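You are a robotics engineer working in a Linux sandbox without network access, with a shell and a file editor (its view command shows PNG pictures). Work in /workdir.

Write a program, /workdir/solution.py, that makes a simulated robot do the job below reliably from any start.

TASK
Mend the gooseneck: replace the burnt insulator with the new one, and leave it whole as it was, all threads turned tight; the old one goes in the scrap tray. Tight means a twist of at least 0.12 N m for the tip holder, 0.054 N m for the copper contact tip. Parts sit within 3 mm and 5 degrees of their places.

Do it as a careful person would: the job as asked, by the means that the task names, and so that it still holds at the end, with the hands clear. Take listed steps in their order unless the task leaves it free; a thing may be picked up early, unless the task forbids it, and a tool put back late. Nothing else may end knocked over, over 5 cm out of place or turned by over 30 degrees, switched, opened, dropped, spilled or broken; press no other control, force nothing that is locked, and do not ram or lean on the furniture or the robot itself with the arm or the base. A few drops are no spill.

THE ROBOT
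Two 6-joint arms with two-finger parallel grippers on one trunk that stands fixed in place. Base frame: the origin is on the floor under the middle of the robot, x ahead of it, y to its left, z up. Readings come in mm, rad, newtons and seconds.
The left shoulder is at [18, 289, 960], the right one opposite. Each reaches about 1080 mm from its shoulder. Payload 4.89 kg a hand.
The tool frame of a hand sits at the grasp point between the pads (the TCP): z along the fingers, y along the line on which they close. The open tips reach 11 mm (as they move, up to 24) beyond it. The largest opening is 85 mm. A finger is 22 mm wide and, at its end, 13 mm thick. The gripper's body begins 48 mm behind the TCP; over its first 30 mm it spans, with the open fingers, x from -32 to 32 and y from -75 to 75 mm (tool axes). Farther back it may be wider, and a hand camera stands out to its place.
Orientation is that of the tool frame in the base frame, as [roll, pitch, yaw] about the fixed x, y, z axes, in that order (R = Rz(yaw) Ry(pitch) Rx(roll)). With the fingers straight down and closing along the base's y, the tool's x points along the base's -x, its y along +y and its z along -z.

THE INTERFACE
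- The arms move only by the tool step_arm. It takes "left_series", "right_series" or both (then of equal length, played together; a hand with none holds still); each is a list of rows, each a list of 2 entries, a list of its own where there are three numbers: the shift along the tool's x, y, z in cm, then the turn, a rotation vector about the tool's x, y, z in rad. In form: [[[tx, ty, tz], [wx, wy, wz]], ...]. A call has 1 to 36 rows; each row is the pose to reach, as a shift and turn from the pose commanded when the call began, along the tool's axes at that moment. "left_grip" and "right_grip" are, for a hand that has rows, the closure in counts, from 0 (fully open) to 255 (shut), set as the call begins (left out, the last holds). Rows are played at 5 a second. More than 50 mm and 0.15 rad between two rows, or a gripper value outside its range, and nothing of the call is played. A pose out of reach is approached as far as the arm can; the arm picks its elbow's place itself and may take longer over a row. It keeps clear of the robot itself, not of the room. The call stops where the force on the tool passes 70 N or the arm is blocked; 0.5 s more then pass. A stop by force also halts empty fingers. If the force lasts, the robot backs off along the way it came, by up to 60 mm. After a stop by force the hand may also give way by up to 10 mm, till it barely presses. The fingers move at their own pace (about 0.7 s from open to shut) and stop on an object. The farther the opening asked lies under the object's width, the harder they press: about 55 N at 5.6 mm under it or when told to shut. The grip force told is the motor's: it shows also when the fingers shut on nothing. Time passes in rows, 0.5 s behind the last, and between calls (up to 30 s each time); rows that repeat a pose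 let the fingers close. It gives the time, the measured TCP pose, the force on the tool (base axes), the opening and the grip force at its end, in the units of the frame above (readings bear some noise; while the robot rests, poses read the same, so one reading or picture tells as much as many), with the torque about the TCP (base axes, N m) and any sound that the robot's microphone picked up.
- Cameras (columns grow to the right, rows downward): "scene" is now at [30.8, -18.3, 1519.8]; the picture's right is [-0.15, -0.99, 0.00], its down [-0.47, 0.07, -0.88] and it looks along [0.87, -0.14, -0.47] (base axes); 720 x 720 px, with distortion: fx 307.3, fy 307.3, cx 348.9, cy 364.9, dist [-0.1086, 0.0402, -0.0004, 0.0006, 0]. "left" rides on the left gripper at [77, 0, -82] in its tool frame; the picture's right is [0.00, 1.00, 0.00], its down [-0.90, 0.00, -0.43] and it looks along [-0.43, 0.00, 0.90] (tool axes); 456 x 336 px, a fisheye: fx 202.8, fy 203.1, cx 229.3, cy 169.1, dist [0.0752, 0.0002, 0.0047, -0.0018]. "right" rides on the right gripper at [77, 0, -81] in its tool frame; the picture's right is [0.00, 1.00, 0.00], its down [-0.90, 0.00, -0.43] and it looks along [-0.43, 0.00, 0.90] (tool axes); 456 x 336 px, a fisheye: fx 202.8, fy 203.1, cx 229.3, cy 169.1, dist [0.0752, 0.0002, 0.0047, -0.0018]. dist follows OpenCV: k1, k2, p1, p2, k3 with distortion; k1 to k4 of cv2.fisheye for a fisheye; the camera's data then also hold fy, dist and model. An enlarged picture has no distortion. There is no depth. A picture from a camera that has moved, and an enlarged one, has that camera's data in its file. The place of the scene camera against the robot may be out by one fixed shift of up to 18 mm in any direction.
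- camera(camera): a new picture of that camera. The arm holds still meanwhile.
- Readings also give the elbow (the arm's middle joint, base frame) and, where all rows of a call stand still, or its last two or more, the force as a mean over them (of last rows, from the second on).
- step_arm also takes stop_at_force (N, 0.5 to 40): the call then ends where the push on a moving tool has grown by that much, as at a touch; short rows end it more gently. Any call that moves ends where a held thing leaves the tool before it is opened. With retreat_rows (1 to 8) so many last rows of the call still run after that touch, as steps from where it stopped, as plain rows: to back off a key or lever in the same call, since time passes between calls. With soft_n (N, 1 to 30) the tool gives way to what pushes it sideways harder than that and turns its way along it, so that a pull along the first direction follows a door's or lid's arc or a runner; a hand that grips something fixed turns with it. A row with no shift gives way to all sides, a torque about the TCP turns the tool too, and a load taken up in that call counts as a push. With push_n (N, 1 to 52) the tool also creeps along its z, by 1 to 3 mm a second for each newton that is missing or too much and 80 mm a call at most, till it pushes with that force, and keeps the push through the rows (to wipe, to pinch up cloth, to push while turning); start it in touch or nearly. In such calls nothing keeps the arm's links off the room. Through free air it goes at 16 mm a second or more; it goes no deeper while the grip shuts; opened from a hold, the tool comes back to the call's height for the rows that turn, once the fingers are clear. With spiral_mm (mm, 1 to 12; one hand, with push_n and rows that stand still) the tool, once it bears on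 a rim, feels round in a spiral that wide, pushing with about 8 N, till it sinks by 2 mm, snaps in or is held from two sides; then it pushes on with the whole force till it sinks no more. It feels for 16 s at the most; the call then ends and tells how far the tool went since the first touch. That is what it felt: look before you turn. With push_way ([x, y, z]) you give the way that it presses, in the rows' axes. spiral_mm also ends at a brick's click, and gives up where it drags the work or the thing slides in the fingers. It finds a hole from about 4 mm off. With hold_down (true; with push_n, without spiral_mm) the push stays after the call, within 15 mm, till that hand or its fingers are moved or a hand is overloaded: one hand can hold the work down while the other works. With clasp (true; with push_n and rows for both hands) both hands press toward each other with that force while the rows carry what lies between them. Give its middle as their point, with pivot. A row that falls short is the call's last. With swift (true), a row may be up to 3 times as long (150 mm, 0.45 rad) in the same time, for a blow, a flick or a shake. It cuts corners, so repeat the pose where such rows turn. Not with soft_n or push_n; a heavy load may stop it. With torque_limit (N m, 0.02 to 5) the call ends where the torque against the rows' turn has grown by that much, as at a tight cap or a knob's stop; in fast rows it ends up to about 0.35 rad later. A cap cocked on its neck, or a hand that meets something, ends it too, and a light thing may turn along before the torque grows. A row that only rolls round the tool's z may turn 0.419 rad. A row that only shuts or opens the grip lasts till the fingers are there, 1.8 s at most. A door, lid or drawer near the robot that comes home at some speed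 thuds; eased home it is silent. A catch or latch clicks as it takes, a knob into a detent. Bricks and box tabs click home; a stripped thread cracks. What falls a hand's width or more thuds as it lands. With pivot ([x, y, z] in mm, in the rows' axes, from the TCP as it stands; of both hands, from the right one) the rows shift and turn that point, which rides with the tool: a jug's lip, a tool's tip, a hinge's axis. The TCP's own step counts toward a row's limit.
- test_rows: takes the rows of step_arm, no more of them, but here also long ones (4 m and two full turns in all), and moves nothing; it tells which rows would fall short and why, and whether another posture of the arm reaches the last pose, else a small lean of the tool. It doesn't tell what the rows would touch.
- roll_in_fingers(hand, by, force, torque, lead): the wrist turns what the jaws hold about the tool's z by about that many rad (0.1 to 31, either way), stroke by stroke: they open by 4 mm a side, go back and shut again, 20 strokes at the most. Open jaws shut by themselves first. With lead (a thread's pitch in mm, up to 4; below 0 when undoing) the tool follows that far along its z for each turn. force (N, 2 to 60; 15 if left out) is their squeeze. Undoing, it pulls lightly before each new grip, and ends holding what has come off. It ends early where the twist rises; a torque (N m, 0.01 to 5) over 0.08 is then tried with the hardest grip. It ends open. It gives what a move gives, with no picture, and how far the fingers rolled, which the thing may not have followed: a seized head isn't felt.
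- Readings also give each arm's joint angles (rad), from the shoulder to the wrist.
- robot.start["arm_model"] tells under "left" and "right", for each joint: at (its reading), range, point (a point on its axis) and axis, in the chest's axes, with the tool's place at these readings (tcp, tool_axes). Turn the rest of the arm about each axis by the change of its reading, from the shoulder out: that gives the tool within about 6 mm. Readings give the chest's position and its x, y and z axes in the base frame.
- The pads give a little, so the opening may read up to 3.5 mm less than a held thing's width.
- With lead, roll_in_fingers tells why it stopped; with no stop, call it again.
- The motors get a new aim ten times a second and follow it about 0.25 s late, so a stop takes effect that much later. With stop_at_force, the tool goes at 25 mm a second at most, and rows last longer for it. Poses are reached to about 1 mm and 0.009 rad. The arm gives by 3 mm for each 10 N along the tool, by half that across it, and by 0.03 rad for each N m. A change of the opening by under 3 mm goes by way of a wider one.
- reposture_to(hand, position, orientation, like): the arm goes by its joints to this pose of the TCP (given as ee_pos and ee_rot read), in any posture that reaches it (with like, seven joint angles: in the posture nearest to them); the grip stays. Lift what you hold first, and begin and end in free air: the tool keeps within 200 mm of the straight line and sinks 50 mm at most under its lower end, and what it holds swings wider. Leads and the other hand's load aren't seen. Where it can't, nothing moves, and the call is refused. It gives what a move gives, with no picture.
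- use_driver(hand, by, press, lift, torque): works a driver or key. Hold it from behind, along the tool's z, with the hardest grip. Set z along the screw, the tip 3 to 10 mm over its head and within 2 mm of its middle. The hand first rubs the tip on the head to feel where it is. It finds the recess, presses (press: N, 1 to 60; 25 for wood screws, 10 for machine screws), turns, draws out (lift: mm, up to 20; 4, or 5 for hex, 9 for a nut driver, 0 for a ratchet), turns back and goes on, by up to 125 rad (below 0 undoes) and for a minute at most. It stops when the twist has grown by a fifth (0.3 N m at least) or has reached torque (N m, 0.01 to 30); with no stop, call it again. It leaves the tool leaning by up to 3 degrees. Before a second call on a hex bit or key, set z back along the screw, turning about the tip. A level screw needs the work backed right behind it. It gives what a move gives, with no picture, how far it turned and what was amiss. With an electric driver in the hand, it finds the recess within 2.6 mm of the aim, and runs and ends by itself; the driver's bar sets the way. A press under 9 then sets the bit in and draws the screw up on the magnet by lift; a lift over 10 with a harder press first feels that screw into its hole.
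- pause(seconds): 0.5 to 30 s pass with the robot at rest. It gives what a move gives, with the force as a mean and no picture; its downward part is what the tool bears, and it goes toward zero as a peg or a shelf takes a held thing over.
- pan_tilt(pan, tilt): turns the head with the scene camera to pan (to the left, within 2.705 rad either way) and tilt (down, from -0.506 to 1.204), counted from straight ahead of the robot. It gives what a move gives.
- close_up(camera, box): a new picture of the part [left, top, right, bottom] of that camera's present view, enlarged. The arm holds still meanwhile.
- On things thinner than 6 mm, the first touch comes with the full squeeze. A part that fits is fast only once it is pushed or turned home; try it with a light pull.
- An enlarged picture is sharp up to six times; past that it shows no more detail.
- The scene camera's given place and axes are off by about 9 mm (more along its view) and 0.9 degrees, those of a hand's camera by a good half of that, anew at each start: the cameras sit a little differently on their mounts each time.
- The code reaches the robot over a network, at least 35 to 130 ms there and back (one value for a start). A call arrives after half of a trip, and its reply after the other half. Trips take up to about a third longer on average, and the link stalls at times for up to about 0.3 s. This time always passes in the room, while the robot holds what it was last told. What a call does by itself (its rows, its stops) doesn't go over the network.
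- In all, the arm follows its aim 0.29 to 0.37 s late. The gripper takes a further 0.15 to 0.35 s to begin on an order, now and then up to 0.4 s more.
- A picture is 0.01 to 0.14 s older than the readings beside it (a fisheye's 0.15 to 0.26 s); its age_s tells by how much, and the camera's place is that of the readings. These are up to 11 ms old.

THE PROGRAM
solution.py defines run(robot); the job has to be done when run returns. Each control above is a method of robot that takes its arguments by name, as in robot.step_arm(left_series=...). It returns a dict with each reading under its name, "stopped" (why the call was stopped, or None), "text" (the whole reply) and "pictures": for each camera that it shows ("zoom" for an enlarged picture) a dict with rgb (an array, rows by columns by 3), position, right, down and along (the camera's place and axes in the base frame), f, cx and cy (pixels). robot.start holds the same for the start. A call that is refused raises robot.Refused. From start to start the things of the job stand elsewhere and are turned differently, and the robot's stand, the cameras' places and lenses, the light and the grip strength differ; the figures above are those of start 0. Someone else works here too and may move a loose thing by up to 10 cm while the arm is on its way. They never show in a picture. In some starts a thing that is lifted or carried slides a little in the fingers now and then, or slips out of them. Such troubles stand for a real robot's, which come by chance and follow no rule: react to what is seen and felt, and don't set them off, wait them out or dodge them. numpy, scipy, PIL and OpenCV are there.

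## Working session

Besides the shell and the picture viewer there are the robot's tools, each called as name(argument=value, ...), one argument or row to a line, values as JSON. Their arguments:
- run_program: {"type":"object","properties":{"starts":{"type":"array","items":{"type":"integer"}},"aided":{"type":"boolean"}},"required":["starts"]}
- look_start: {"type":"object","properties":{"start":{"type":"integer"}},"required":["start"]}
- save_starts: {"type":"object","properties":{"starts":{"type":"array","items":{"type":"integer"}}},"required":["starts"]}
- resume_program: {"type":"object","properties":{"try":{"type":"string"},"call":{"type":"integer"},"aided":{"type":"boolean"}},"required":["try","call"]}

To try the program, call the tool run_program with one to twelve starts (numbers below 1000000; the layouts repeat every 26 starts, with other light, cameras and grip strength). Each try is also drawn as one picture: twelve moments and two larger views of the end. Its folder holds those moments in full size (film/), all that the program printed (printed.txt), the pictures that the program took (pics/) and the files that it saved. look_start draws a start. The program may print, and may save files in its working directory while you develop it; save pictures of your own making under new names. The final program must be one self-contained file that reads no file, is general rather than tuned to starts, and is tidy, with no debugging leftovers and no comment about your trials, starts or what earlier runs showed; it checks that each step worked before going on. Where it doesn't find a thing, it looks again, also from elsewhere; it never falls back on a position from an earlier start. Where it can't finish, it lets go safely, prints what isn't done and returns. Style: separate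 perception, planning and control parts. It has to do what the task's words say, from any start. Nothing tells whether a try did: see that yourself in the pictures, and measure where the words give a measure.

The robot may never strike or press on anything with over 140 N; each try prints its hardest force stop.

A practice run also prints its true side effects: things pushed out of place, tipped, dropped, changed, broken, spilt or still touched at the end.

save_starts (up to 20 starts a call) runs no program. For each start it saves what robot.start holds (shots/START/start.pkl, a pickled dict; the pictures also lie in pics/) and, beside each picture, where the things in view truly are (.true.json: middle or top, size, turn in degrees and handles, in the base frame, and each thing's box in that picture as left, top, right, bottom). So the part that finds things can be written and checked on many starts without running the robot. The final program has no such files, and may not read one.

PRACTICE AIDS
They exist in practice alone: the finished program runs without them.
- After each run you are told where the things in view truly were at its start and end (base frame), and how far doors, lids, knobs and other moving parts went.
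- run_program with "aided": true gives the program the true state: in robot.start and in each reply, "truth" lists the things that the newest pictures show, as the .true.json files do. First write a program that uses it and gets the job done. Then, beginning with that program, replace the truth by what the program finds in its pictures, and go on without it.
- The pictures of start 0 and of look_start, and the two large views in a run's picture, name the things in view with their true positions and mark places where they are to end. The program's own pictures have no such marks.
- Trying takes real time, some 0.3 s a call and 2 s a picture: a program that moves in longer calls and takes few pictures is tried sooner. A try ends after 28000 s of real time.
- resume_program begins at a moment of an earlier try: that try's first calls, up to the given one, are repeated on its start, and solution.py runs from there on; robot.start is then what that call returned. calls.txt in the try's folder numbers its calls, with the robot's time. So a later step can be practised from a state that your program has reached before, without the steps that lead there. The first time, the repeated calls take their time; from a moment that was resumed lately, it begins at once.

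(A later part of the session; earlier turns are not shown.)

```bash
cd /workdir/dev; cat src/1_* src/2_*
```

```text
"""Replace the burnt insulator on the gooseneck of a welding torch.

The neck is stripped part by part onto the bench, built up again round the new
insulator, and the burnt one is put into the scrap tray.  Everything is located
with the hand cameras, by laying the outlines of known shapes on picture edges.

Units: mm, rad, N, N m.  Sections: geometry, the things of the job, perception,
planning, control, the job.
"""
import heapq
import itertools
import math
from dataclasses import dataclass, replace
from functools import cached_property

import cv2
import numpy as np
from scipy.optimize import least_squares
from scipy.spatial import KDTree
from scipy.spatial.transform import Rotation


class Trouble(Exception):
    """A step did not work; it may be tried again after a new look."""


class Lost(Exception):
    """Something that the job needs cannot be found anywhere."""


# ----------------------------------------------------------------------------
# Geometry
# ----------------------------------------------------------------------------

UP = np.array([0.0, 0.0, 1.0])


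def turn(vector):
    """The matrix of a rotation vector."""
    return cv2.Rodrigues(np.asarray(vector, float))[0]


def unit(vectors):
    return vectors / (np.linalg.norm(vectors, axis=-1, keepdims=True) + 1e-12)


def wrapped(angle):
    return (angle + math.pi) % math.tau - math.pi


def apart(first, second):
    """Level distance between points."""
    return np.linalg.norm((np.asarray(first) - second)[..., :2], axis=-1)


def span(half, step):
    count = int(half / step)
    return np.arange(-count, count + 1) * step


def lattice(*axes):
    return np.stack(np.meshgrid(*axes, indexing="ij"), -1).reshape(-1, len(axes)).astype(float)


class Pose:
    """A frame: its origin, and its axes as the columns of a matrix."""

    def __init__(self, origin, axes=None):
        self.origin = np.array(origin, float)
        self.axes = np.eye(3) if axes is None else axes

    @classmethod
    def upright(cls, origin, yaw=0.0):
        return cls(origin, turn(UP * yaw))

    @property
    def axis(self):
        return self.axes[:, 2]

    @property
    def yaw(self):
        return math.atan2(self.axes[1, 0], self.axes[0, 0])

    def __matmul__(self, other):
        return Pose(self.to_world(other.origin), self.axes @ other.axes)

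    def inverse(self):
        return Pose(-self.axes.T @ self.origin, self.axes.T)

    def to_world(self, points):
        return np.asarray(points, float) @ self.axes.T + self.origin

    def to_local(self, points):
        return (np.asarray(points, float) - self.origin) @ self.axes

    def shifted(self, shift):
        return Pose(self.origin + shift, self.axes)

    def turned(self, vector, about):
        matrix = turn(vector)
        return Pose(about + matrix @ (self.origin - about), matrix @ self.axes)

    def spun(self, angle):
        return Pose(self.origin, self.axes @ turn(UP * angle))


@dataclass(frozen=True, eq=False)
class Stance:
    """A tool pose whose fingers close along a level line.

    With no lean they point down; a lean swings them towards the heading `yaw`,
    away from the camera.  The yaw is not wrapped, as it tells the wrist's roll.
    """

    position: np.ndarray
    yaw: float
    lean: float = 0.0

    @cached_property
    def pose(self):
        axes = turn(UP * self.yaw) @ turn((0, -self.lean, 0)) @ np.diag([-1.0, 1.0, -1.0])
        return Pose(self.position, axes)

    @classmethod
    def carrying(cls, local, point, yaw, lean):
        """The stance that brings a point of the tool frame to a point of the room."""
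        return cls(point - cls(np.zeros(3), yaw, lean).pose.to_world(local), yaw, lean)

    def shifted(self, shift):
        return replace(self, position=self.position + shift)

    def no_lower_than(self, height):
        return self.shifted(UP * max(0.0, height - self.position[2]))

    def toward(self, other, share):
        return Stance(self.position + share * (other.position - self.position),
                      self.yaw + share * (other.yaw - self.yaw),
                      self.lean + share * (other.lean - self.lean))

    def gap(self, other):
        """The distance and the angle to another stance."""
        return math.dist(other.position, self.position), math.hypot(other.yaw - self.yaw, other.lean - self.lean)

    def effort(self, other):
        """About how far the hand's outer parts move on the way to another stance."""
        distance, angle = self.gap(other)
        return distance + 100 * angle


def circle(radius, height, centre=(0, 0)):
    """Points and tangents of a level circle."""
    angle = np.linspace(0, math.tau, int(np.clip(math.tau * radius, 16, 64)), endpoint=False)
    cos, sin, zero = np.cos(angle), np.sin(angle), 0 * angle
    return np.c_[centre[0] + radius * cos, centre[1] + radius * sin, zero + height], np.c_[-sin, cos, zero]


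def line(start, end, step=1.2):
    """Points and tangents of a straight edge."""
    start, way = np.array(start, float), np.subtract(end, start)
    share = np.linspace(0, 1, int(np.linalg.norm(way) / step) + 3)[1:-1, None]
    return start + share * way, 0 * share + unit(way)


def joined(pieces):
    return tuple(np.concatenate(column) for column in zip(*pieces))


def filled_box(low, high, step):
    return lattice(*(np.linspace(a, b, math.ceil((b - a) / step) + 1) for a, b in zip(low, high)))


class Turned:
    """A turned solid standing on its foot at the origin.

    `profile` and `rims` are (height, radius) pairs; `hexagon` is the lower and
    upper height of a spanner section and its width across the flats.
    """

    def __init__(self, profile, rims, bore=0.0, hexagon=None):
        self.heights, self.radii = np.array(profile, float).T
        self.length, self.bore, self.hexagon = self.heights[-1], bore, hexagon
        self.middle = UP * self.length / 2
        self.radius = max(self.radii.max(), hexagon[2] / 2 if hexagon else 0)
        self.spins = np.arange(5) * math.pi / 15 if hexagon else [0.0]
        pieces = [circle(radius, height) for height, radius in rims]
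        if hexagon:
            low, high, across = hexagon
            corners = [turn(UP * k * math.pi / 3) @ (across / math.sqrt(3), 0, 0) for k in range(7)]
            for a, b in zip(corners, corners[1:]):
                pieces += [line(a + z * UP, b + z * UP) for z in (low, high)]
                pieces.append(line(a + low * UP, a + high * UP))
        self.rims = joined(pieces)
        levels = np.linspace(0, self.length, int(self.length / 7) + 2)
        hoops = [circle(np.interp(z, self.heights, self.radii), z)[0][::4] for z in levels]
        self.skin = np.concatenate([self.rims[0][::5], *hoops])

    def encloses(self, points, margin=0.3):
        x, y, z = np.moveaxis(points, -1, 0)
        radius = np.hypot(x, y)
        solid = (z > margin) & (z < self.length - margin) & (radius < np.interp(z, self.heights, self.radii) - margin)
        if self.hexagon:
            low, high, across = self.hexagon
            reach = np.maximum(abs(y), abs(y) / 2 + abs(x) * math.sqrt(0.75))
            solid |= (z > low + margin) & (z < high - margin) & (reach < across / 2 - margin)
        return solid & (radius > self.bore + margin)

    def edges(self, eye):
        """Points and tangents of the rims and flanks that show from `eye`."""
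        pieces = [self.rims]
        aside, bearing = math.hypot(eye[0], eye[1]) + 1e-6, math.atan2(eye[1], eye[0])
        for z0, z1, r0, r1 in zip(self.heights, self.heights[1:], self.radii, self.radii[1:]):
            if z1 - z0 < 2 or self.hexagon and self.hexagon[:2] == (z0, z1):
                continue
            cosine = (r0 + (r1 - r0) * (eye[2] - z0) / (z1 - z0)) / aside
            for side in (1, -1) if abs(cosine) < 1 else ():
                out = turn(UP * (bearing + side * math.acos(cosine)))[:, 0]
                pieces.append(line(r0 * out + z0 * UP, r1 * out + z1 * UP))
        points, tangents = joined(pieces)
        sight = points[:, None] + unit(eye - points)[:, None] * np.geomspace(0.8, 60, 18)[:, None]
        shown = ~self.encloses(sight).any(1)
        return points[shown], tangents[shown]


class Slab:
    """A rectangular thing on the bench, with further edges (`marks`) on it."""

    spins = [0.0]

    def __init__(self, length, width, height, centre=(0, 0), marks=(), hollow=False):
        self.half, self.height, self.marks = np.array([length, width]) / 2, height, list(marks)
        self.middle = np.array([*centre, height / 2])
        self.skin = filled_box((*(centre - self.half), height % 8), (*(centre + self.half), height), 8)
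        if hollow:
            self.skin = self.skin[~self.covers(self.skin, -1)]

    def covers(self, points, margin=0.0):
        return (abs(points[..., :2] - self.middle[:2]) < self.half + margin).all(-1)

    def edges(self, eye):
        corners = self.middle[:2] + self.half * [(1, 1), (-1, 1), (-1, -1), (1, -1)]
        pieces = list(self.marks)
        for a, b in zip(corners, np.roll(corners, -1, 0)):
            facing = (eye[:2] - a) @ ((a + b) / 2 - self.middle[:2]) > 0
            pieces += [line((*a, z), (*b, z), 2.5) for z in ((0, self.height) if facing else (self.height,))]
        return joined(pieces)


class Stack:
    """Shapes that stand at given heights over a common origin."""

    spins = [0.0]

    def __init__(self, *members):
        self.members = members
        self.skin = np.concatenate([shape.skin + height * UP for shape, height in members])
        self.middle = self.skin.mean(0)

    def edges(self, eye):
        pieces = [(shape.edges(eye - height * UP), height) for shape, height in self.members]
        return joined([(points + height * UP, tangents) for (points, tangents), height in pieces])


# ----------------------------------------------------------------------------
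# The things of the job
# ----------------------------------------------------------------------------

@dataclass(frozen=True, eq=False)
class Part:
    """A part of the neck.  Its heights count from the bench, along the neck's axis."""

    name: str
    shape: Turned
    seat: float             # height of its foot when it is in place
    mouth: float            # height that its foot has to clear to come off
    tint: tuple             # lowest and highest (brightness, red, blue), against the bench
    grip: float = 1.4       # how far above its foot the fingertips stay when it stands
    waist: float = 0.0      # how far from its foot the fingertips take it when it lies
    lean: float = 0.0       # best lean of the hand that holds it upright
    entry: float = 0.0      # how far above its seat its thread or its tight fit begins
    tight: float = 0.0      # least twist of its thread, if it has one
    flats: float = 0.0      # how its spanner flats are turned on the untouched neck
    two_way: bool = False   # whether it is the same either way up

    @property
    def width(self):
        return 2 * self.shape.radius


def ring(name, diameter, length, seat, mouth, tint):
    radius, bore, chamfer = diameter / 2, 7.0, 0.25
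    rims = [(z, r) for z in (chamfer, length - chamfer) for r in (radius - chamfer, bore + chamfer / 2)]
    shape = Turned([(0, radius), (length, radius)], rims, bore)
    return Part(name, shape, seat, mouth, tint, waist=length / 2 - 2, two_way=True)


STUD_TOP = 164.5
PITCH = 1.25        # of both threads
COPPER = ((-1.3, 0.1, -9), (9, 0.6, -0.05))

BURNT = ring("burnt insulator", 28, 14, 118, STUD_TOP, ((-9, 0.0, -0.3), (-0.2, 0.25, 0.03)))
NEW = ring("new insulator", 28, 14, 118, STUD_TOP, ((0.0, -0.3, 0.02), (9, 0.0, 0.35)))
SEAL = ring("green ring", 20, 8, 132, STUD_TOP, ((-9, -9, -9), (9, -0.4, -0.05)))
SLEEVE = ring("steel sleeve", 20, 16, 140, STUD_TOP, ((-9, -0.25, -0.12), (9, 0.09, 0.3)))
DIFFUSER = ring("gas diffuser", 20, 14, 166, 188, ((-0.5, 0.06, 0.0), (9, 0.45, 9)))
HOLDER = Part(
    "tip holder",
    Turned([(0, 6.4), (10, 6.4), (32, 6.4)], [(0, 4), (10, 6.4), (31.8, 6.3), (31.8, 4.5)], 4.3, (0, 10, 16.7)),
    seat=156, mouth=STUD_TOP, tint=((-9, -0.1, -9), (9, 0.35, -0.16)), waist=22.5, entry=5, tight=0.12,
    flats=math.pi / 6)
TIP = Part(
    "contact tip",
    Turned([(0, 3.8), (7, 3.8), (7, 5.5), (17, 5.5), (26, 5.5), (33, 4.2), (37, 2.8)],
           [(0, 3.5), (17, 5.5), (37, 2.6), (37, 0.65)], 0, (7, 17, 11.8)),
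    seat=181, mouth=188, tint=COPPER, grip=8.8, waist=15, entry=5, tight=0.054)
NOZZLE = Part(
    "gas nozzle",
    Turned([(0, 13.5), (68, 13.5), (88, 10)], [(0, 13.4), (88, 10), (88, 7.2)], 7.2),
    seat=132, mouth=218, tint=COPPER, grip=35, waist=38, lean=0.35, entry=11.5)

OVER_INSULATOR = (SEAL, SLEEVE, HOLDER, DIFFUSER, TIP, NOZZLE)

# The neck's frame lies on the bench under its upright end; x runs towards its clamp.
PLATE = Slab(149.6, 89.7, 6.2, (55, 0),
             [circle(5.7, 12.4, (55 + x, y)) for x in (-61.8, 61.8) for y in (-32.8, 32.8)])
PLATE_TOP = 8.0
WHOLE_NECK = Stack((PLATE, 0), (NOZZLE.shape, NOZZLE.seat))
BARE_NECK = np.concatenate([
    PLATE.skin,
    *(filled_box((50 + x, y - 5, 13), (60 + x, y + 5, 13), 5) for x in (-62, 62) for y in (-33, 33)),
    filled_box((44, -28, 10), (112, 22, 42), 9),
    filled_box((48, -28, 50), (96, 22, 76), 9),
    *(circle(16, 0)[0][::5] + point for point in line((60, 0, 46), (0, 0, 108), 6)[0]),
    *(circle(14, z)[0][::4] for z in (106, 112, 118)),
    *(circle(6, z)[0][::4] for z in np.linspace(124, STUD_TOP, 8))])

BLOCK_HOLES = ((22, 0), (-22, 0))
BLOCK = Slab(80, 36, 12, marks=[circle(4.7, 12, hole) for hole in BLOCK_HOLES])
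TIP_SHANK = 7.0     # how deep the contact tip stands in a hole
TRAY = Slab(128, 98, 30, hollow=True)
TRAY_FLOOR = 4.0
BENCH_EDGE = Slab(0, 800, 0)
# The leaflet's frame lies in the middle of its lower edge; it leans back along x.
LEAFLET = lattice(np.linspace(0, 1, 26), span(230, 11.5)) @ [(193, 0, 265), (0, 1, 0)] - (6, 0, 0)

FINGERTIP = 24.2    # how far the nearly shut fingers reach beyond the tool's origin
PAD = 11.0          # half the width of a finger
FINGERTIP_CORNERS = ((PAD, 0, FINGERTIP), (-PAD, 0, FINGERTIP))
WIDE_OPEN = 85.0
CAMERA = (77, 0, -82)


def finger_boxes(opening):
    """Corners of the boxes that hold the pads, links and palm on the +y side of the tool."""
    half = opening / 2
    return np.array([((-PAD, half, -14), (PAD, half + 13, FINGERTIP)),
                     ((-14, half, -30), (14, half + 24, -4)),
                     ((-20, min(half, 16), -48), (20, min(half + 45, 75), -26)),
                     ((-32, 0, -78), (16, 75, -48))])


BODY_BOXES = np.array([((-32, 0, -78), (32, 75, -48)),       # the knuckles
                       ((-42, 0, -105), (42, 46, -78)),      # the gripper's body
                       ((-55, 0, -200), (50, 50, -105)),     # the flange
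                       ((32, 0, -115), (100, 22, -64))])     # the camera
```

```bash
cd /workdir/dev; cat src/4_*
```

```text
# ----------------------------------------------------------------------------
# Planning
# ----------------------------------------------------------------------------

HOVER = 45.0        # height over the bench at which the hand passes small things
WRIST_ROLL = 2.9    # how far the wrist may roll either way
FLAT = math.pi / 3  # from one spanner flat to the next
LEANS = np.arange(-16, 10) * 0.07   # less far towards the camera, which would meet the bench
REST = np.array([400, 0, 210])      # where an idle hand waits, from its shoulder


class Room:
    """What is known of the bench and of where each thing is."""

    def __init__(self):
        self.neck = self.map = self.leaflet = None
        self.fixtures = {}      # the poses of the block and the tray, by their shapes
        self.places = {}        # the poses of the parts

    def set_neck(self, neck):
        self.neck = neck
        self.places.update({part: self.seat(part) for part in (BURNT, *OVER_INSULATOR)})

    def seat(self, part, rise=0.0):
        return self.neck.shifted(UP * (part.seat + rise))

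    def mouth(self, part):
        """Where the part's foot is when it just leaves the neck."""
        return self.neck.origin + UP * part.mouth

    def rise(self, part, pose):
        """How far above its seat the part is when in that pose."""
        return pose.origin[2] - self.seat(part).origin[2]

    def on_neck(self, part):
        pose = self.places.get(part)
        return (pose is not None and apart(pose.origin, self.neck.origin) < 6
                and -10 < self.rise(part, pose) < part.mouth - part.seat + 1)

    def in_tray(self, part):
        middle = self.fixtures[TRAY].to_local(self.places[part].to_world(part.shape.middle))
        return TRAY.covers(middle, -10) and middle[2] < TRAY.height

    def grounded(self, points):
        """The points, dropped on to what is under them."""
        points = np.array(points, float)
        points[..., 2] = self.neck.origin[2]
        poses = {PLATE: self.neck, **self.fixtures}
        for shape, height in ((PLATE, PLATE_TOP), (BLOCK, BLOCK.height), (TRAY, TRAY_FLOOR)):
            if shape in poses:
                points[..., 2] += height * shape.covers(poses[shape].to_local(points))
        return points

    def dropped(self, part, pose):
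        """The part's pose, lowered on to what is under it."""
        ground = self.grounded(pose.to_world(part.shape.middle))[2]
        return pose.shifted(UP * (ground - pose.to_world(part.shape.skin)[:, 2].min()))

    def other_parts(self, part):
        """Points on the surface of each part that is off the neck, but this one."""
        return {other: pose.to_world(other.shape.skin) for other, pose in self.places.items()
                if other is not part and not self.on_neck(other)}

    def neighbours(self, part):
        """The loose parts that are close to this one, the closest first."""
        skin = self.places[part].to_world(part.shape.skin)
        gaps = {other: distances(skin, cloud).min() for other, cloud in self.other_parts(part).items()}
        return [other for other in sorted(gaps, key=gaps.get) if gaps[other] < max(30, other.shape.length / 2)]

    def obstacles(self, without=None):
        """Points on the surfaces of everything that stands on the bench."""
        clouds = [self.neck.to_world(BARE_NECK)]
        clouds += [pose.to_world(shape.skin) for shape, pose in self.fixtures.items()]
        clouds += [pose.to_world(part.shape.skin) for part, pose in self.places.items() if part is not without]
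        clouds += [self.leaflet.to_world(LEAFLET)] if self.leaflet else []
        return np.concatenate(clouds)

    def open_ground(self, part, points):
        """Those of the points, grounded, where the part could have come to rest."""
        points = self.grounded(points)
        possible = self.map.inland[self.map.index(points)] > -4
        if self.leaflet:
            behind, along, _ = self.leaflet.to_local(points).T
            possible &= (behind < 5) | (abs(along) > 230)
        for cloud in self.other_parts(part).values():
            possible &= distances(points, cloud) > 4
        return points[possible]

    def free_spots(self, part):
        """Spots with room round them to stand the part on, those before and beside the neck first."""
        spots = self.open_ground(part, self.map.cells[::3, ::3][self.map.elbow_room[::3, ::3] > 40])
        for other, pose in self.places.items():
            if other is not part:
                gap = 110 if NOZZLE in (part, other) or self.on_neck(other) else 65
                spots = spots[apart(spots, pose.to_world(other.shape.middle)) > gap]
        near_edge = np.maximum(0, 110 - self.map.inland[self.map.index(spots)])
        behind = np.maximum(0, spots[:, 0] - self.neck.origin[0])
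        return spots[np.argsort(apart(spots, self.neck.origin) + 3 * near_edge + 3 * behind)]

    def search_spots(self, around):
        """Spots that cover the bench, each with a turn of the hand to look from; the nearest first."""
        spots = self.neck.origin + lattice(np.arange(-110, 260, 170), span(520, 170), [0])
        looks = [(spot, side) for spot in (self.grounded(around), *spots) for side in (0.0, 1.8, -1.8)]
        return sorted(looks, key=lambda look: apart(look[0], around) + 140 * abs(look[1]) + 100 * (look[1] < 0))


def distances(points, cloud):
    """The level distance from each point to the nearest point of a cloud."""
    return KDTree(cloud[:, :2]).query(points[:, :2])[0]


def shortest_way(stops, is_open):
    """The stops that lead from the first one to the second by open legs; None if there are none."""
    queue, reached = [(0.0, 0.0, 0, [])], set()
    while queue:
        _, cost, index, way = heapq.heappop(queue)
        if index in reached or way and not is_open(stops[way[-1]], stops[index]):
            continue
        if index == 1:
            return [stops[k] for k in (*way[1:], index)]
        reached.add(index)
        for k in set(range(len(stops))) - reached:
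            further = cost + stops[index].effort(stops[k]) + 30
            heapq.heappush(queue, (further + stops[k].effort(stops[1]), further, k, [*way, index]))
    return None


@dataclass(frozen=True)
class Load:
    """A part in the fingers."""

    part: Part
    hold: Pose          # its pose in the tool frame
    square: bool        # whether it was taken standing, so that the fingers are clear of its foot

    @property
    def endwise(self):
        """Whether the fingers press on its two ends."""
        return abs(self.hold.axis[1]) > 0.7

    @property
    def width(self):
        return self.part.shape.length if self.endwise else self.part.width

    @property
    def standing_lean(self):
        """The lean of the hand at which the part is upright."""
        return math.atan2(-self.hold.axis[0], -self.hold.axis[2])

    @property
    def resting_lean(self):
        """The lean at which it is put down: upright if the hand leans so far, or else on its side or head."""
        leans = (wrapped(self.standing_lean + quarters * math.pi / 2) for quarters in (0, 1, -1, 2))
        lean = 0.0 if self.endwise else next(lean for lean in leans if LEANS[0] - 0.1 < lean < LEANS[-1] + 0.1)
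        return max(lean, LEANS[0])

    @property
    def turns_left(self):
        """How many quarter turns it will still be from upright once it is put down."""
        quarters = 1 if self.endwise else round(abs(wrapped(self.standing_lean - self.resting_lean)) / (math.pi / 2))
        return quarters % 2 if self.part.two_way else quarters

    @property
    def bite(self):
        """How far within the edges of the pads it is touched."""
        length = self.part.shape.length
        heights = np.array([length / 2]) if self.endwise else np.linspace(1, length - 1, 30)
        x, _, z = self.hold.to_world(heights[:, None] * UP).T
        return np.minimum(PAD - abs(x), FINGERTIP - z).max()

    def standing(self, foot, yaw):
        return Stance.carrying(self.hold.origin, foot, yaw, self.standing_lean)

    def resting(self, spot, yaw):
        """The stance at which the part or a fingertip touches the ground at that spot."""
        stance = Stance.carrying(self.hold.to_world(self.part.shape.middle), spot, yaw, self.resting_lean)
        points = [*self.hold.to_world(self.part.shape.skin), *FINGERTIP_CORNERS]
        return stance.shifted(UP * (spot[2] - stance.pose.to_world(points)[:, 2].min()))


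@dataclass(frozen=True)
class Grasp:
    hover: Stance
    stance: Stance
    opening: float
    load: Load


def lift_over(part):
    """How far the hand rises from a part on the bench to be clear of it."""
    return max(HOVER, part.shape.length - part.grip + 14)


def gripping(part, pose, yaw, lean, ground=-math.inf, offset=0.0):
    """The stance that takes a part in that pose, `offset` beyond its usual place, and the load that it makes."""
    corner, (heading, closing, _) = PAD * abs(math.sin(lean)), turn(UP * yaw).T
    if pose.axis[2] > 0.75:
        point = pose.to_world(UP * (part.grip + corner)) + offset * heading
    elif abs(pose.axis @ closing) > 0.7:
        point = pose.to_world(part.shape.middle) - 5 * UP + offset * heading
    else:
        point = pose.to_world(UP * (part.waist + offset * max(1, part.shape.length / 28))) - 5 * UP
    point[2] = max(point[2], ground + corner + 1.2)
    stance = Stance.carrying(UP * FINGERTIP, point, yaw, lean)
    return stance, Load(part, stance.pose.inverse() @ pose, pose.axis[2] > 0.995 and not offset)


class Planner:
    """Chooses stances and routes for one arm."""

    TO_WRIST, WRIST_LINK, SIDE_STEP, WRIST_RADIUS, STRETCH = 242.0, 100.0, 134.0, 62.0, 814.0

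    def __init__(self, room, shoulder):
        self.room, self.shoulder = room, shoulder
        self.inward = -math.copysign(1, shoulder[1])
        self.idle_hand = shoulder * (1, -1, 1) + REST
        self.failures = []      # the stances at which taking a part did not work

    def ahead(self, point):
        """The heading of the arm when its wrist is over that point."""
        way = point - self.shoulder
        side_step = self.SIDE_STEP / max(apart(point, self.shoulder), self.SIDE_STEP)
        return math.atan2(way[1], way[0]) - self.inward * math.asin(side_step)

    def roll_left(self, stance, way):
        """How far the upright hand can still turn to the left (way 1) or to the right (way -1)."""
        return WRIST_ROLL - way * (stance.yaw - self.ahead(stance.position))

    def wrist_joints(self, stance):
        """The middles of the three wrist joints, or None if the stance is out of reach."""
        tool = stance.pose
        last = tool.origin - self.TO_WRIST * tool.axis
        heading = self.ahead(last)
        across = np.array([-math.sin(heading), math.cos(heading), 0])
        link = unit(np.cross(tool.axis, across))
        middle = last - self.WRIST_LINK * link
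        roll = stance.yaw - heading
        roll += wrapped(math.atan2(-link @ tool.axes[:, 1], -link @ tool.axes[:, 0]) - roll)
        planar = middle - self.inward * self.SIDE_STEP * across
        joints = np.array([last, middle, planar])
        reached = np.linalg.norm(planar - self.shoulder) < self.STRETCH and abs(roll) < WRIST_ROLL + 0.08
        return joints if reached and apart(joints, self.idle_hand).min() > 240 else None

    def clearance(self, stance, opening, cloud, load=None):
        """How far hand, wrist and load stay from the obstacles and the bench; negative out of reach."""
        joints, tool, bench = self.wrist_joints(stance), stance.pose, self.room.neck.origin[2]
        if joints is None:
            return -99.0
        boxes = np.concatenate([finger_boxes(opening), BODY_BOXES])
        padding = np.array([2.5, 3] + [6] * (len(boxes) - 2))
        local = tool.to_local(cloud)
        local[:, 1] = abs(local[:, 1])
        local = local[(abs(local + 80 * UP) < (140, 115, 160)).all(1), None]
        outside = np.maximum(0, np.maximum(boxes[:, 0] - local, local - boxes[:, 1]))
        lowest = tool.origin[2] + (boxes * tool.axes[2]).min(1).sum(1)
        gaps = [(np.linalg.norm(outside, axis=2) - padding).min(initial=30), (lowest[1:] - padding[1:]).min() - bench,
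                np.linalg.norm(cloud[::3, None] - joints, axis=2).min() - self.WRIST_RADIUS,
                joints[:, 2].min() - self.WRIST_RADIUS - bench]
        if load:
            shape, (x, y, z) = load.part.shape, (tool @ load.hold).to_local(cloud).T
            beside, beyond = np.hypot(x, y) - shape.radius, abs(z - shape.length / 2) - shape.length / 2
            gaps.append(np.hypot(np.maximum(0, beside), np.maximum(0, beyond)).min() - 0.5)
        return min(gaps)

    def passable(self, start, end, opening, cloud, margin):
        """Whether a short straight rise of the hand keeps that margin from all that is not under it."""
        cloud = cloud[cloud[:, 2] > start.pose.to_world(FINGERTIP_CORNERS)[:, 2].min() - 0.7]
        shares = (0, 1, 0.5, 0.25, 0.75)
        return all(self.clearance(start.toward(end, share), opening, cloud) >= margin for share in shares)

    def yaws(self, point):
        """The yaws that the wrist allows over a point, the easiest first."""
        return self.ahead(point) + np.array(sorted(span(WRIST_ROLL, math.pi / 12), key=abs))

    def route(self, start, goal, opening, load):
        """The stops of a short way that keeps clear of everything known."""
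        if self.room.neck is None:
            return [goal]
        cloud = self.room.obstacles(load and load.part)
        ends = [(end, max(-6, self.clearance(end, opening, cloud, load))) for end in (start, goal)]

        def clear(stance, margin):
            wanted = min(margin, *(gap - 1 + 0.2 * stance.gap(end)[0] for end, gap in ends))
            return self.clearance(stance, opening, cloud, load) > wanted

        def open_leg(here, there, margin):
            shares = np.linspace(0, 1, int(here.effort(there) / 12) + 2)[1:]
            return all(clear(here.toward(there, share), margin) for share in (*shares[::4], *shares))

        if open_leg(start, goal, 22):
            return [goal]
        crossings = self.room.neck.origin + lattice((-220, -110, 0, 110), span(260, 130), (100, 170, 240, 320))
        halts = [end.shifted(UP * rise) for end in (start, goal) for rise in (15, 30, 60, 100, 140, 175, 210)]
        halts += [end.shifted(-back * end.pose.axis) for end in (start, goal) for back in (40, 90)]
        halts += [replace(end, position=crossing) for end in (start, goal) for crossing in crossings]
        for margin in (22, 12, 3):
            stops = [start, goal, *(halt for halt in halts if clear(halt, margin))]
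            way = shortest_way(stops, lambda here, there: open_leg(here, there, margin))
            if way:
                return way
        raise Trouble("there is no clear way for the arm")

    def lookout(self, point, distance, side=0.0, lean=0.0, size=20.0, opening=WIDE_OPEN):
        """A stance that aims the hand at a thing of that size with nothing in the camera's way, or None."""
        cloud = self.room.obstacles()
        screens, yaw = cloud[np.linalg.norm(cloud - point, axis=1) > size], self.ahead(point) + side
        attitudes = sorted(itertools.product(self.yaws(point), LEANS[abs(LEANS) < 0.7]),
                           key=lambda attitude: abs(attitude[0] - yaw) + 3 * abs(attitude[1] - lean))
        for attitude in attitudes:
            stance = Stance.carrying(UP * distance, point, *attitude)
            if self.clearance(stance, opening, cloud) > 10:
                sight = unit(stance.pose.to_world(CAMERA) - point)
                depth = np.maximum(0, (screens - point) @ sight)
                if np.linalg.norm(screens - point - depth[:, None] * sight, axis=1).min() > 9:
                    return stance
        return None

    def _grips(self, part, pose, leans, offsets):
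        """Every (strain, stance, load) from which a part in that pose could be lifted."""
        middle = pose.to_world(part.shape.middle)
        ground = max(self.room.grounded(middle)[2], pose.to_world(part.shape.skin)[:, 2].min() - 4)
        flipped = pose @ Pose(2 * part.shape.middle, turn((math.pi, 0, 0)))
        yaws = self.yaws(middle)
        if abs(pose.axis[2]) < 0.995:
            step = math.pi / 2 if abs(pose.axis[2]) < 0.25 and part is not NOZZLE else math.pi
            yaws = math.atan2(pose.axis[1], pose.axis[0]) + span(math.tau, step)
        ways_up = [pose, flipped] if part.two_way else [pose]
        ways_up = [way_up for way_up in ways_up if way_up.axis[2] > -0.75] or ways_up
        for way_up, yaw, lean, offset in itertools.product(ways_up, yaws, leans, offsets):
            stance, load = gripping(part, way_up, yaw, lean, ground, offset)
            if load.bite > 2:
                strain = sum((angle / (0.6 if angle > 0 else 1.0)) ** 2 for angle in (lean, load.resting_lean))
                strain += 8 * abs(lean - part.lean) * load.square + 10 * (load.turns_left + load.endwise)
                strain += abs(offset) + 5 * max(0, 3.5 - load.bite)
                strain += 25 * sum(stance.effort(failure) < 35 for failure in self.failures)
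                yield strain + 0.1 * abs(yaw - self.ahead(middle)), stance, load

    def grasp(self, part, makeshift=True):
        """How to take a resting part, or None.  A makeshift hold may only serve to move it into the open."""
        cloud, pose = self.room.obstacles(part), self.room.places[part]
        approaches = ((0, 3, 18, True), (2, 0, 12, True), (4, 0, 12, False), (16, -2, 7, True), (18, -2, 7, False))
        for leans, offsets, most in [(LEANS, [0], 10)] + makeshift * [(LEANS[1::3], span(14, 3.5), math.inf)]:
            options = itertools.product(self._grips(part, pose, leans, offsets), approaches)
            for grip, approach in sorted(options, key=lambda option: option[0][0] + option[1][0]):
                (strain, stance, load), (risk, margin, play, straight_down) = grip, approach
                way = UP if straight_down else -stance.pose.axis
                hover = stance.shifted(way / way[2] * lift_over(part))
                if strain + risk < most and self.passable(stance, hover, load.width + play, cloud, margin):
                    return Grasp(hover, stance, load.width + play, load)
        return None

    def neck_grasp(self, part):
        """How to take a part that sits on the neck, with the wrist ready to undo a thread."""
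        pose = self.room.places[part]
        yaw = self.ahead(pose.origin)
        if part.tight:
            yaw += (self.room.neck.yaw + part.flats - yaw + WRIST_ROLL) % FLAT - WRIST_ROLL
        stance, load = gripping(part, pose, yaw, part.lean)
        return Grasp(self.over_neck(load, yaw), stance, part.width + 12, load)

    def over_neck(self, load, yaw):
        """The stance at which both the load and, had they let go of it, the fingers are clear of the neck."""
        part = load.part
        rise = max(part.mouth - part.seat + 10, part.shape.length - part.grip + 5)
        return load.standing(self.room.seat(part, rise).origin, yaw)

    def fitting_yaw(self, load):
        """The yaw at which the load, as it is held, can be fitted to the neck, or None."""
        part, neck = load.part, self.room.neck.origin
        if not load.square or part.tight and (abs(load.standing_lean) > 0.04 or abs(load.hold.origin[0]) > 2):
            return None
        cloud = self.room.obstacles(part)
        cloud = cloud[apart(cloud, neck) > 15]
        for yaw in [self.ahead(neck) + WRIST_ROLL - 0.1] if part.tight else self.yaws(neck):
            seated = load.standing(self.room.seat(part).origin, yaw)
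            if self.passable(seated, self.over_neck(load, yaw), part.width + 12, cloud, 0):
                return yaw
        return None

    def setting_yaws(self, load, spot, margin=3.0):
        """The yaws at which the load can be put down on that spot, the easiest first."""
        cloud, part = self.room.obstacles(load.part), load.part
        for yaw in self.yaws(spot):
            stance = load.resting(spot, yaw)
            if self.passable(stance, stance.shifted(UP * lift_over(part)), load.width + 14, cloud, margin):
                yield yaw

    def takes_easily(self, part, pose):
        """Whether a part in that pose could be taken just as it is best held, or best stood up."""
        cloud, attitudes = self.room.obstacles(part), [(yaw, part.lean) for yaw in self.yaws(pose.origin)[:13]]
        if abs(pose.axis[2]) < 0.5:
            attitudes = [(yaw, 0.49) for yaw, _ in attitudes if turn(UP * yaw)[:, 0] @ pose.axis < -0.95]
        stances = (gripping(part, pose, *attitude, self.room.neck.origin[2])[0] for attitude in attitudes)
        return any(self.passable(stance, stance.shifted(UP * (lift_over(part) + 20)), part.width + 18, cloud, 12)
                   for stance in stances)

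    def parking(self, load, taker):
        """A spot and a yaw to put the load down at; if it can be, where the planner `taker` takes it easily."""
        for choosy, spot in itertools.product((True, False), self.room.free_spots(load.part)):
            for yaw in itertools.islice(self.setting_yaws(load, spot), None if load.turns_left == 1 else 1):
                if not choosy or taker.takes_easily(load.part, load.resting(spot, yaw).pose @ load.hold):
                    return spot, yaw
        raise Trouble("there is no free spot on the bench")
```

```bash
cd /workdir/dev; cat src/6_* | head -420
```

```text
# ----------------------------------------------------------------------------
# The job
# ----------------------------------------------------------------------------

class Job:
    """The steps of the repair.  Each starts from wherever its part is known to be."""

    ATTEMPTS = 7

    def __init__(self, robot):
        self.link, self.room = Link(robot), Room()
        self.right, self.left = Arm(self.link, "right", self.room), Arm(self.link, "left", self.room)
        self.scout = Scout(self.room, self.right, self.left)

    def run(self):
        steps = [("look over the bench", self.look_round, NEW)]
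        steps += [(f"take off the {part.name}", self.strip, part) for part in (*OVER_INSULATOR[::-1], BURNT)]
        steps += [(f"fit the {part.name}", self.fit, part) for part in (NEW, *OVER_INSULATOR)]
        steps += [(f"scrap the {BURNT.name}", self.scrap, BURNT)]
        try:
            while steps:
                self.persist(*steps[0])
                steps.pop(0)
            print("Done: the neck is whole and tight, and the burnt insulator is in the scrap tray.")
        except Lost as reason:
            print(f"Stopped: {reason}. Not done: {'; '.join(title for title, _, _ in steps)}.")
        finally:
            self.withdraw()

    def persist(self, title, step, part):
        """Do a step; after trouble, free the hands, find the part and do it again."""
        for attempt in range(self.ATTEMPTS):
            try:
                if attempt and step != self.look_round:
                    self.free_hands()
                    self.scout.search(part)
                return step(part)
            except Trouble as trouble:
                print(f"While trying to {title}: {trouble}.")
        raise Lost(f"could not {title}")

    def free_hands(self, let_go=False):
        """Leave any load in a safe place and lift the hands clear."""
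        room = self.room
        self.link.call("pause", seconds=1)
        for arm in (self.right, self.left):
            if arm.aim.gap(arm.rest)[0] < 20:
                continue
            if arm.load:
                part = arm.load.part
                room.places[part] = arm.carried
                if let_go or room.on_neck(part) or not arm.holding:
                    arm.release()
            elif arm.holding or arm.opening < 30:
                arm.set_fingers(arm.opening + 14)
            self.lift_clear(arm)
            if arm.load:
                self.park(arm)

    def lift_clear(self, arm):
        """Raise the hand out of whatever it is close to, as far as it reaches."""
        cloud = self.room.obstacles(arm.load and arm.load.part)
        lowest = arm.aim.no_lower_than(self.room.neck.origin[2] + HOVER + FINGERTIP)
        lifts = [lowest.shifted(UP * rise) for rise in range(0, 120, 5)]
        arm.move(max(lifts, key=lambda lift: min(12, arm.planner.clearance(lift, arm.opening, cloud, arm.load))), 10)

    def withdraw(self):
        """Put down whatever is still held and take the hands away from the bench."""
        for last_try in (False, False, True) if self.room.neck else ():
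            try:
                self.free_hands(let_go=last_try)
                for arm in (self.right, self.left):
                    arm.travel(arm.rest)
                return
            except (Trouble, Lost) as reason:
                print(f"While withdrawing the hands: {reason}.")

    # The steps

    def look_round(self, part):
        self.scout.survey()
        self.scout.search(part)

    def strip(self, part):
        if not self.room.on_neck(part):
            return
        self.take_on_neck(part)
        if part.tight:
            self.unscrew(part)
        self.draw_out(self.right, self.room.mouth(part)[2])
        self.park(self.right)

    def fit(self, part):
        room, arm, mouth = self.room, self.right, self.room.mouth(part)
        if not room.on_neck(part):
            self.bring_over(arm, mouth, self.fetch(arm, part, arm.planner.fitting_yaw))
        elif part.tight or room.rise(part, room.places[part]) > 0:
            self.take_on_neck(part)
        if arm.load:
            if not self.slide_down(arm, mouth[2], part.mouth - part.seat - part.entry):
                raise Trouble("it does not slide down")
            if part.tight:
                self.screw_home(part)
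            elif part.entry:
                self.snap_home(part)
            room.places[part] = room.seat(part)
            arm.release()
            arm.move(arm.aim.no_lower_than(arm.planner.neck_grasp(part).hover.position[2]), 12)
        if not self.scout.see_on_neck(part, from_here=True) or room.rise(part, room.places[part]) > 0:
            raise Trouble("it is not seen on its seat")

    def scrap(self, part):
        if self.room.in_tray(part):
            return
        arm = self.tray_arm()
        self.fetch(arm, part, lambda load: self.tray_yaw(arm, load))
        self.scout.find_fixture(arm, TRAY)
        yaw = self.tray_yaw(arm, arm.load)
        if yaw is None:
            raise Trouble("the hand does not fit into the tray")
        self.set_down(arm, self.room.grounded(self.room.fixtures[TRAY].origin), yaw)
        if not self.room.in_tray(part):
            raise Trouble("it is not in the tray")

    # Taking and putting down

    def tray_arm(self):
        """The arm that has the shorter way to the tray."""
        tray = self.room.fixtures[TRAY].origin
        return min((self.right, self.left), key=lambda arm: apart(tray, arm.planner.shoulder))

    def tray_yaw(self, arm, load):
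        floor = self.room.grounded(self.room.fixtures[TRAY].origin)
        return next(arm.planner.setting_yaws(load, floor, 0), None)

    def take_on_neck(self, part):
        arm = self.scout.use(self.right)
        grasp = arm.planner.neck_grasp(part)
        arm.travel(grasp.hover, grasp.opening)
        arm.descend(grasp.stance)
        arm.take_hold(grasp.load)

    def draw_out(self, arm, height):
        """Pull the load straight up until it is seen to be clear of that height."""
        for _ in range(3):
            arm.move(arm.aim.shifted(UP * (height + 10 - arm.carried.origin[2])), 5, soft_n=2.5)
            arm.check_hold()
            if arm.carried.origin[2] > height + 5:
                return
        raise Trouble("it does not come off")

    def fetch(self, arm, part, plan):
        """Get the part into the arm's hand, held so that `plan` has a yaw for it, and return that yaw.

        A part that lies, or stands awkwardly or too far off, is first stood on a free spot.
        """
        for _ in range(5):
            picker = self.make_room(part, arm)
            self.pick_up(self.scout.use(picker), part)
            yaw = plan(arm.load) if picker is arm else None
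            if yaw is not None:
                return yaw
            self.park(picker)
        raise Trouble("no good hold on it is found")

    def picker(self, part, first_choice, makeshift):
        """An arm that can take the part, or None."""
        arms = sorted((self.right, self.left), key=lambda arm: arm is not first_choice)
        return next((arm for arm in arms if arm.planner.grasp(part, makeshift)), None)

    def make_room(self, part, first_choice):
        """Move away the loose parts that hem this one in, until an arm can take it; gives that arm."""
        for makeshift in (False, True):
            picker = self.picker(part, first_choice, makeshift)
            for neighbour in self.room.neighbours(part):
                if not picker and self.picker(neighbour, self.right, makeshift):
                    self.persist(f"move the {neighbour.name} aside", self.move_aside, neighbour)
                    picker = self.picker(part, first_choice, makeshift)
            if picker:
                return picker
        raise Trouble("the fingers cannot get at it")

    def move_aside(self, part):
        arm = self.picker(part, self.right, makeshift=False) or self.picker(part, self.right, makeshift=True)
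        if arm:
            self.pick_up(self.scout.use(arm), part)
            self.park(arm)

    def pick_up(self, arm, part):
        """Take a resting part, looking at it from above and again just before the fingers close."""
        for looks in itertools.count():
            grasp = arm.planner.grasp(part)
            if grasp is None:
                raise Trouble("the fingers cannot get at it")
            distance, angle = arm.aim.gap(grasp.hover)
            arm.travel(grasp.hover, grasp.opening)
            if looks > 2 or looks and distance < 6 and angle < 0.3:
                break
            self.scout.see(arm, part, 10)
        arm.planner.failures.append(grasp.stance)
        arm.descend(grasp.stance)
        planned = self.room.places[part].to_world(part.shape.middle)
        error = self.scout.see(arm, part, 4).to_world(part.shape.middle) - planned
        arm.settle(grasp.stance.shifted(error * (1, 1, 0)))
        arm.take_hold(grasp.load)
        arm.move(grasp.hover.shifted(error), 8)
        arm.planner.failures.clear()
        arm.check_hold()

    def park(self, arm):
        """Stand the load on the bench, or in the block if it cannot stand alone."""
        load = arm.load
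        if load.part is TIP and not load.turns_left and self.stand_in_block(arm):
            return
        taker = self.tray_arm() if load.part is BURNT else self.right
        self.set_down(arm, *arm.planner.parking(arm.load, taker.planner))

    def set_down(self, arm, spot, yaw):
        part = arm.load.part
        arm.travel(arm.load.resting(spot, yaw).shifted(UP * HOVER))
        arm.check_hold()
        stance = arm.load.resting(spot, yaw)
        arm.travel(stance.no_lower_than(arm.aim.position[2]))
        if not arm.touch_down(stance, 4 + stance.pose.to_world(FINGERTIP * UP)[2] - spot[2]):
            raise Trouble("the ground was not felt under it")
        self.leave(arm, self.room.dropped(part, arm.carried))

    def leave(self, arm, pose):
        """Let go of a load that has been put down in that pose, and see that it stays."""
        part = arm.load.part
        self.room.places[part] = pose
        arm.release(14)
        arm.move(arm.aim.shifted(UP * lift_over(part)), 10)
        self.scout.see(arm, part, 6)

    def stand_in_block(self, arm):
        """Put the contact tip into a hole of the block; False if that cannot be done."""
        block = self.scout.find_fixture(arm, BLOCK)
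        for hole in BLOCK_HOLES:
            mouth = block.to_world((*hole, BLOCK.height))
            foot = mouth - TIP_SHANK * UP
            yaw = next(arm.planner.setting_yaws(arm.load, foot, -1.5), None)
            if yaw is not None:
                self.bring_over(arm, mouth, yaw)
                arm.move(arm.load.standing(foot, yaw), 1.2, stop_at_force=2.5)
                if arm.carried.origin[2] < foot[2] + 2.2 or self.slide_down(arm, mouth[2], TIP_SHANK):
                    self.leave(arm, Pose(foot))
                    return True
                break
        return False

    # Fitting

    def bring_over(self, arm, mouth, yaw):
        """Bring the load's foot just over a mouth, checking the hold on the way."""
        aside = 45 * unit((arm.planner.shoulder - mouth) * (1, 1, 0)) + UP * max(
            12, self.room.neck.origin[2] + HOVER - mouth[2])
        arm.travel(arm.load.standing(mouth + aside, yaw))
        arm.check_hold()
        arm.travel(arm.load.standing(mouth + 10 * UP, yaw))
        arm.check_hold()
        arm.move(arm.load.standing(mouth + 10 * UP, yaw))
        arm.descend(arm.load.standing(mouth + 4 * UP, yaw))

    def slide_down(self, arm, height, depth):
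        """Press the load down until its foot is that deep under a height; False if it jams and is drawn out."""
        stalls = 0
        while stalls < 2:
            before = arm.carried.origin[2]
            arm.press(3 if arm.load.part.tight else 5)
            if arm.carried.origin[2] < height - depth + 2.2:
                return True
            stalls += arm.carried.origin[2] > before - 1
        self.draw_out(arm, height)
        return False

    def snap_home(self, part):
        """Push a tight fitting part straight on to its seat, and leave it upright."""
        arm = self.right
        seated = arm.load.standing(self.room.seat(part).origin, arm.aim.yaw)
        for _ in range(3):
            arm.settle(seated.no_lower_than(arm.aim.position[2]))
            arm.move(seated.shifted(-UP * 7), 2, stop_at_force=25)
            arm.move(replace(seated, position=np.append(seated.position[:2], arm.tool.origin[2])))
            if self.room.rise(part, arm.carried) < 2:
                break
            arm.press(5)
        arm.settle(arm.aim)

    def stroke(self, way, rise, **options):
        """Turn a threaded part as far as the wrist goes; gives its new rise and whether a twist stopped it."""
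        arm, yaw = self.right, self.right.aim.yaw
        angle = way * arm.planner.roll_left(arm.aim, way)
        lead = 0.0 if "push_n" in options else max(angle * PITCH / math.tau, -rise)
        stopped = abs(angle) > 0.05 and arm.roll(angle, lead, **options)
        return max(0.0, rise + (arm.aim.yaw - yaw) * PITCH / math.tau), stopped

    def grip_anew(self, part, way, rise):
        """Let go of a threaded part, turn back by whole flats and take hold of it again."""
        arm = self.right
        self.room.places[part] = self.room.seat(part, rise)
        arm.release(10)
        arm.roll(-way * FLAT * (arm.planner.roll_left(arm.aim, -way) // FLAT))
        stance, load = gripping(part, self.room.places[part], arm.aim.yaw, 0.0)
        arm.settle(stance)
        arm.take_hold(load)

    def unscrew(self, part):
        rise = self.room.rise(part, self.room.places[part])
        for _ in range(9):
            rise, _ = self.stroke(1, min(rise, part.entry))
            if rise > part.entry - 1.2 and self.right.comes_free():
                return
            self.grip_anew(part, 1, min(rise, part.entry))
        raise Trouble("it does not come off its thread")

    def screw_home(self, part):
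        arm, turning = self.right, {"rate": 0.17, "torque_limit": 0.06 + part.tight / 2}
        rise = min(part.entry, self.room.rise(part, arm.carried))
        rise, snug = self.stroke(-1, rise, push_n=3, **turning)
        if rise > 2.5 and arm.comes_free():
            self.draw_out(arm, self.room.mouth(part)[2])
            raise Trouble("its thread has not caught")
        for _ in range(9):
            if not snug or arm.planner.roll_left(arm.aim, -1) < 0.5:
                self.grip_anew(part, -1, rise)
            if snug and self.tighten(part):
                return
            rise, snug = self.stroke(-1, rise, **turning)
        raise Trouble("it does not turn tight")

    def tighten(self, part):
        """Turn on in small steps until the twist is ample or the flats begin to prise the fingers open."""
        arm = self.right
        twists = [arm.twist()]
        while len(twists) < 16 and twists[-1] < 2.3 * part.tight and arm.opening < 1.11 * part.width:
            arm.roll(-0.04, rate=0.02)
            twists.append(arm.twist())
        print(f"The {part.name} took a twist of {max(twists):.2f} N m; it needs {part.tight} N m.")
        return max(twists) > 1.12 * part.tight


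def run(robot):
    Job(robot).run()
```

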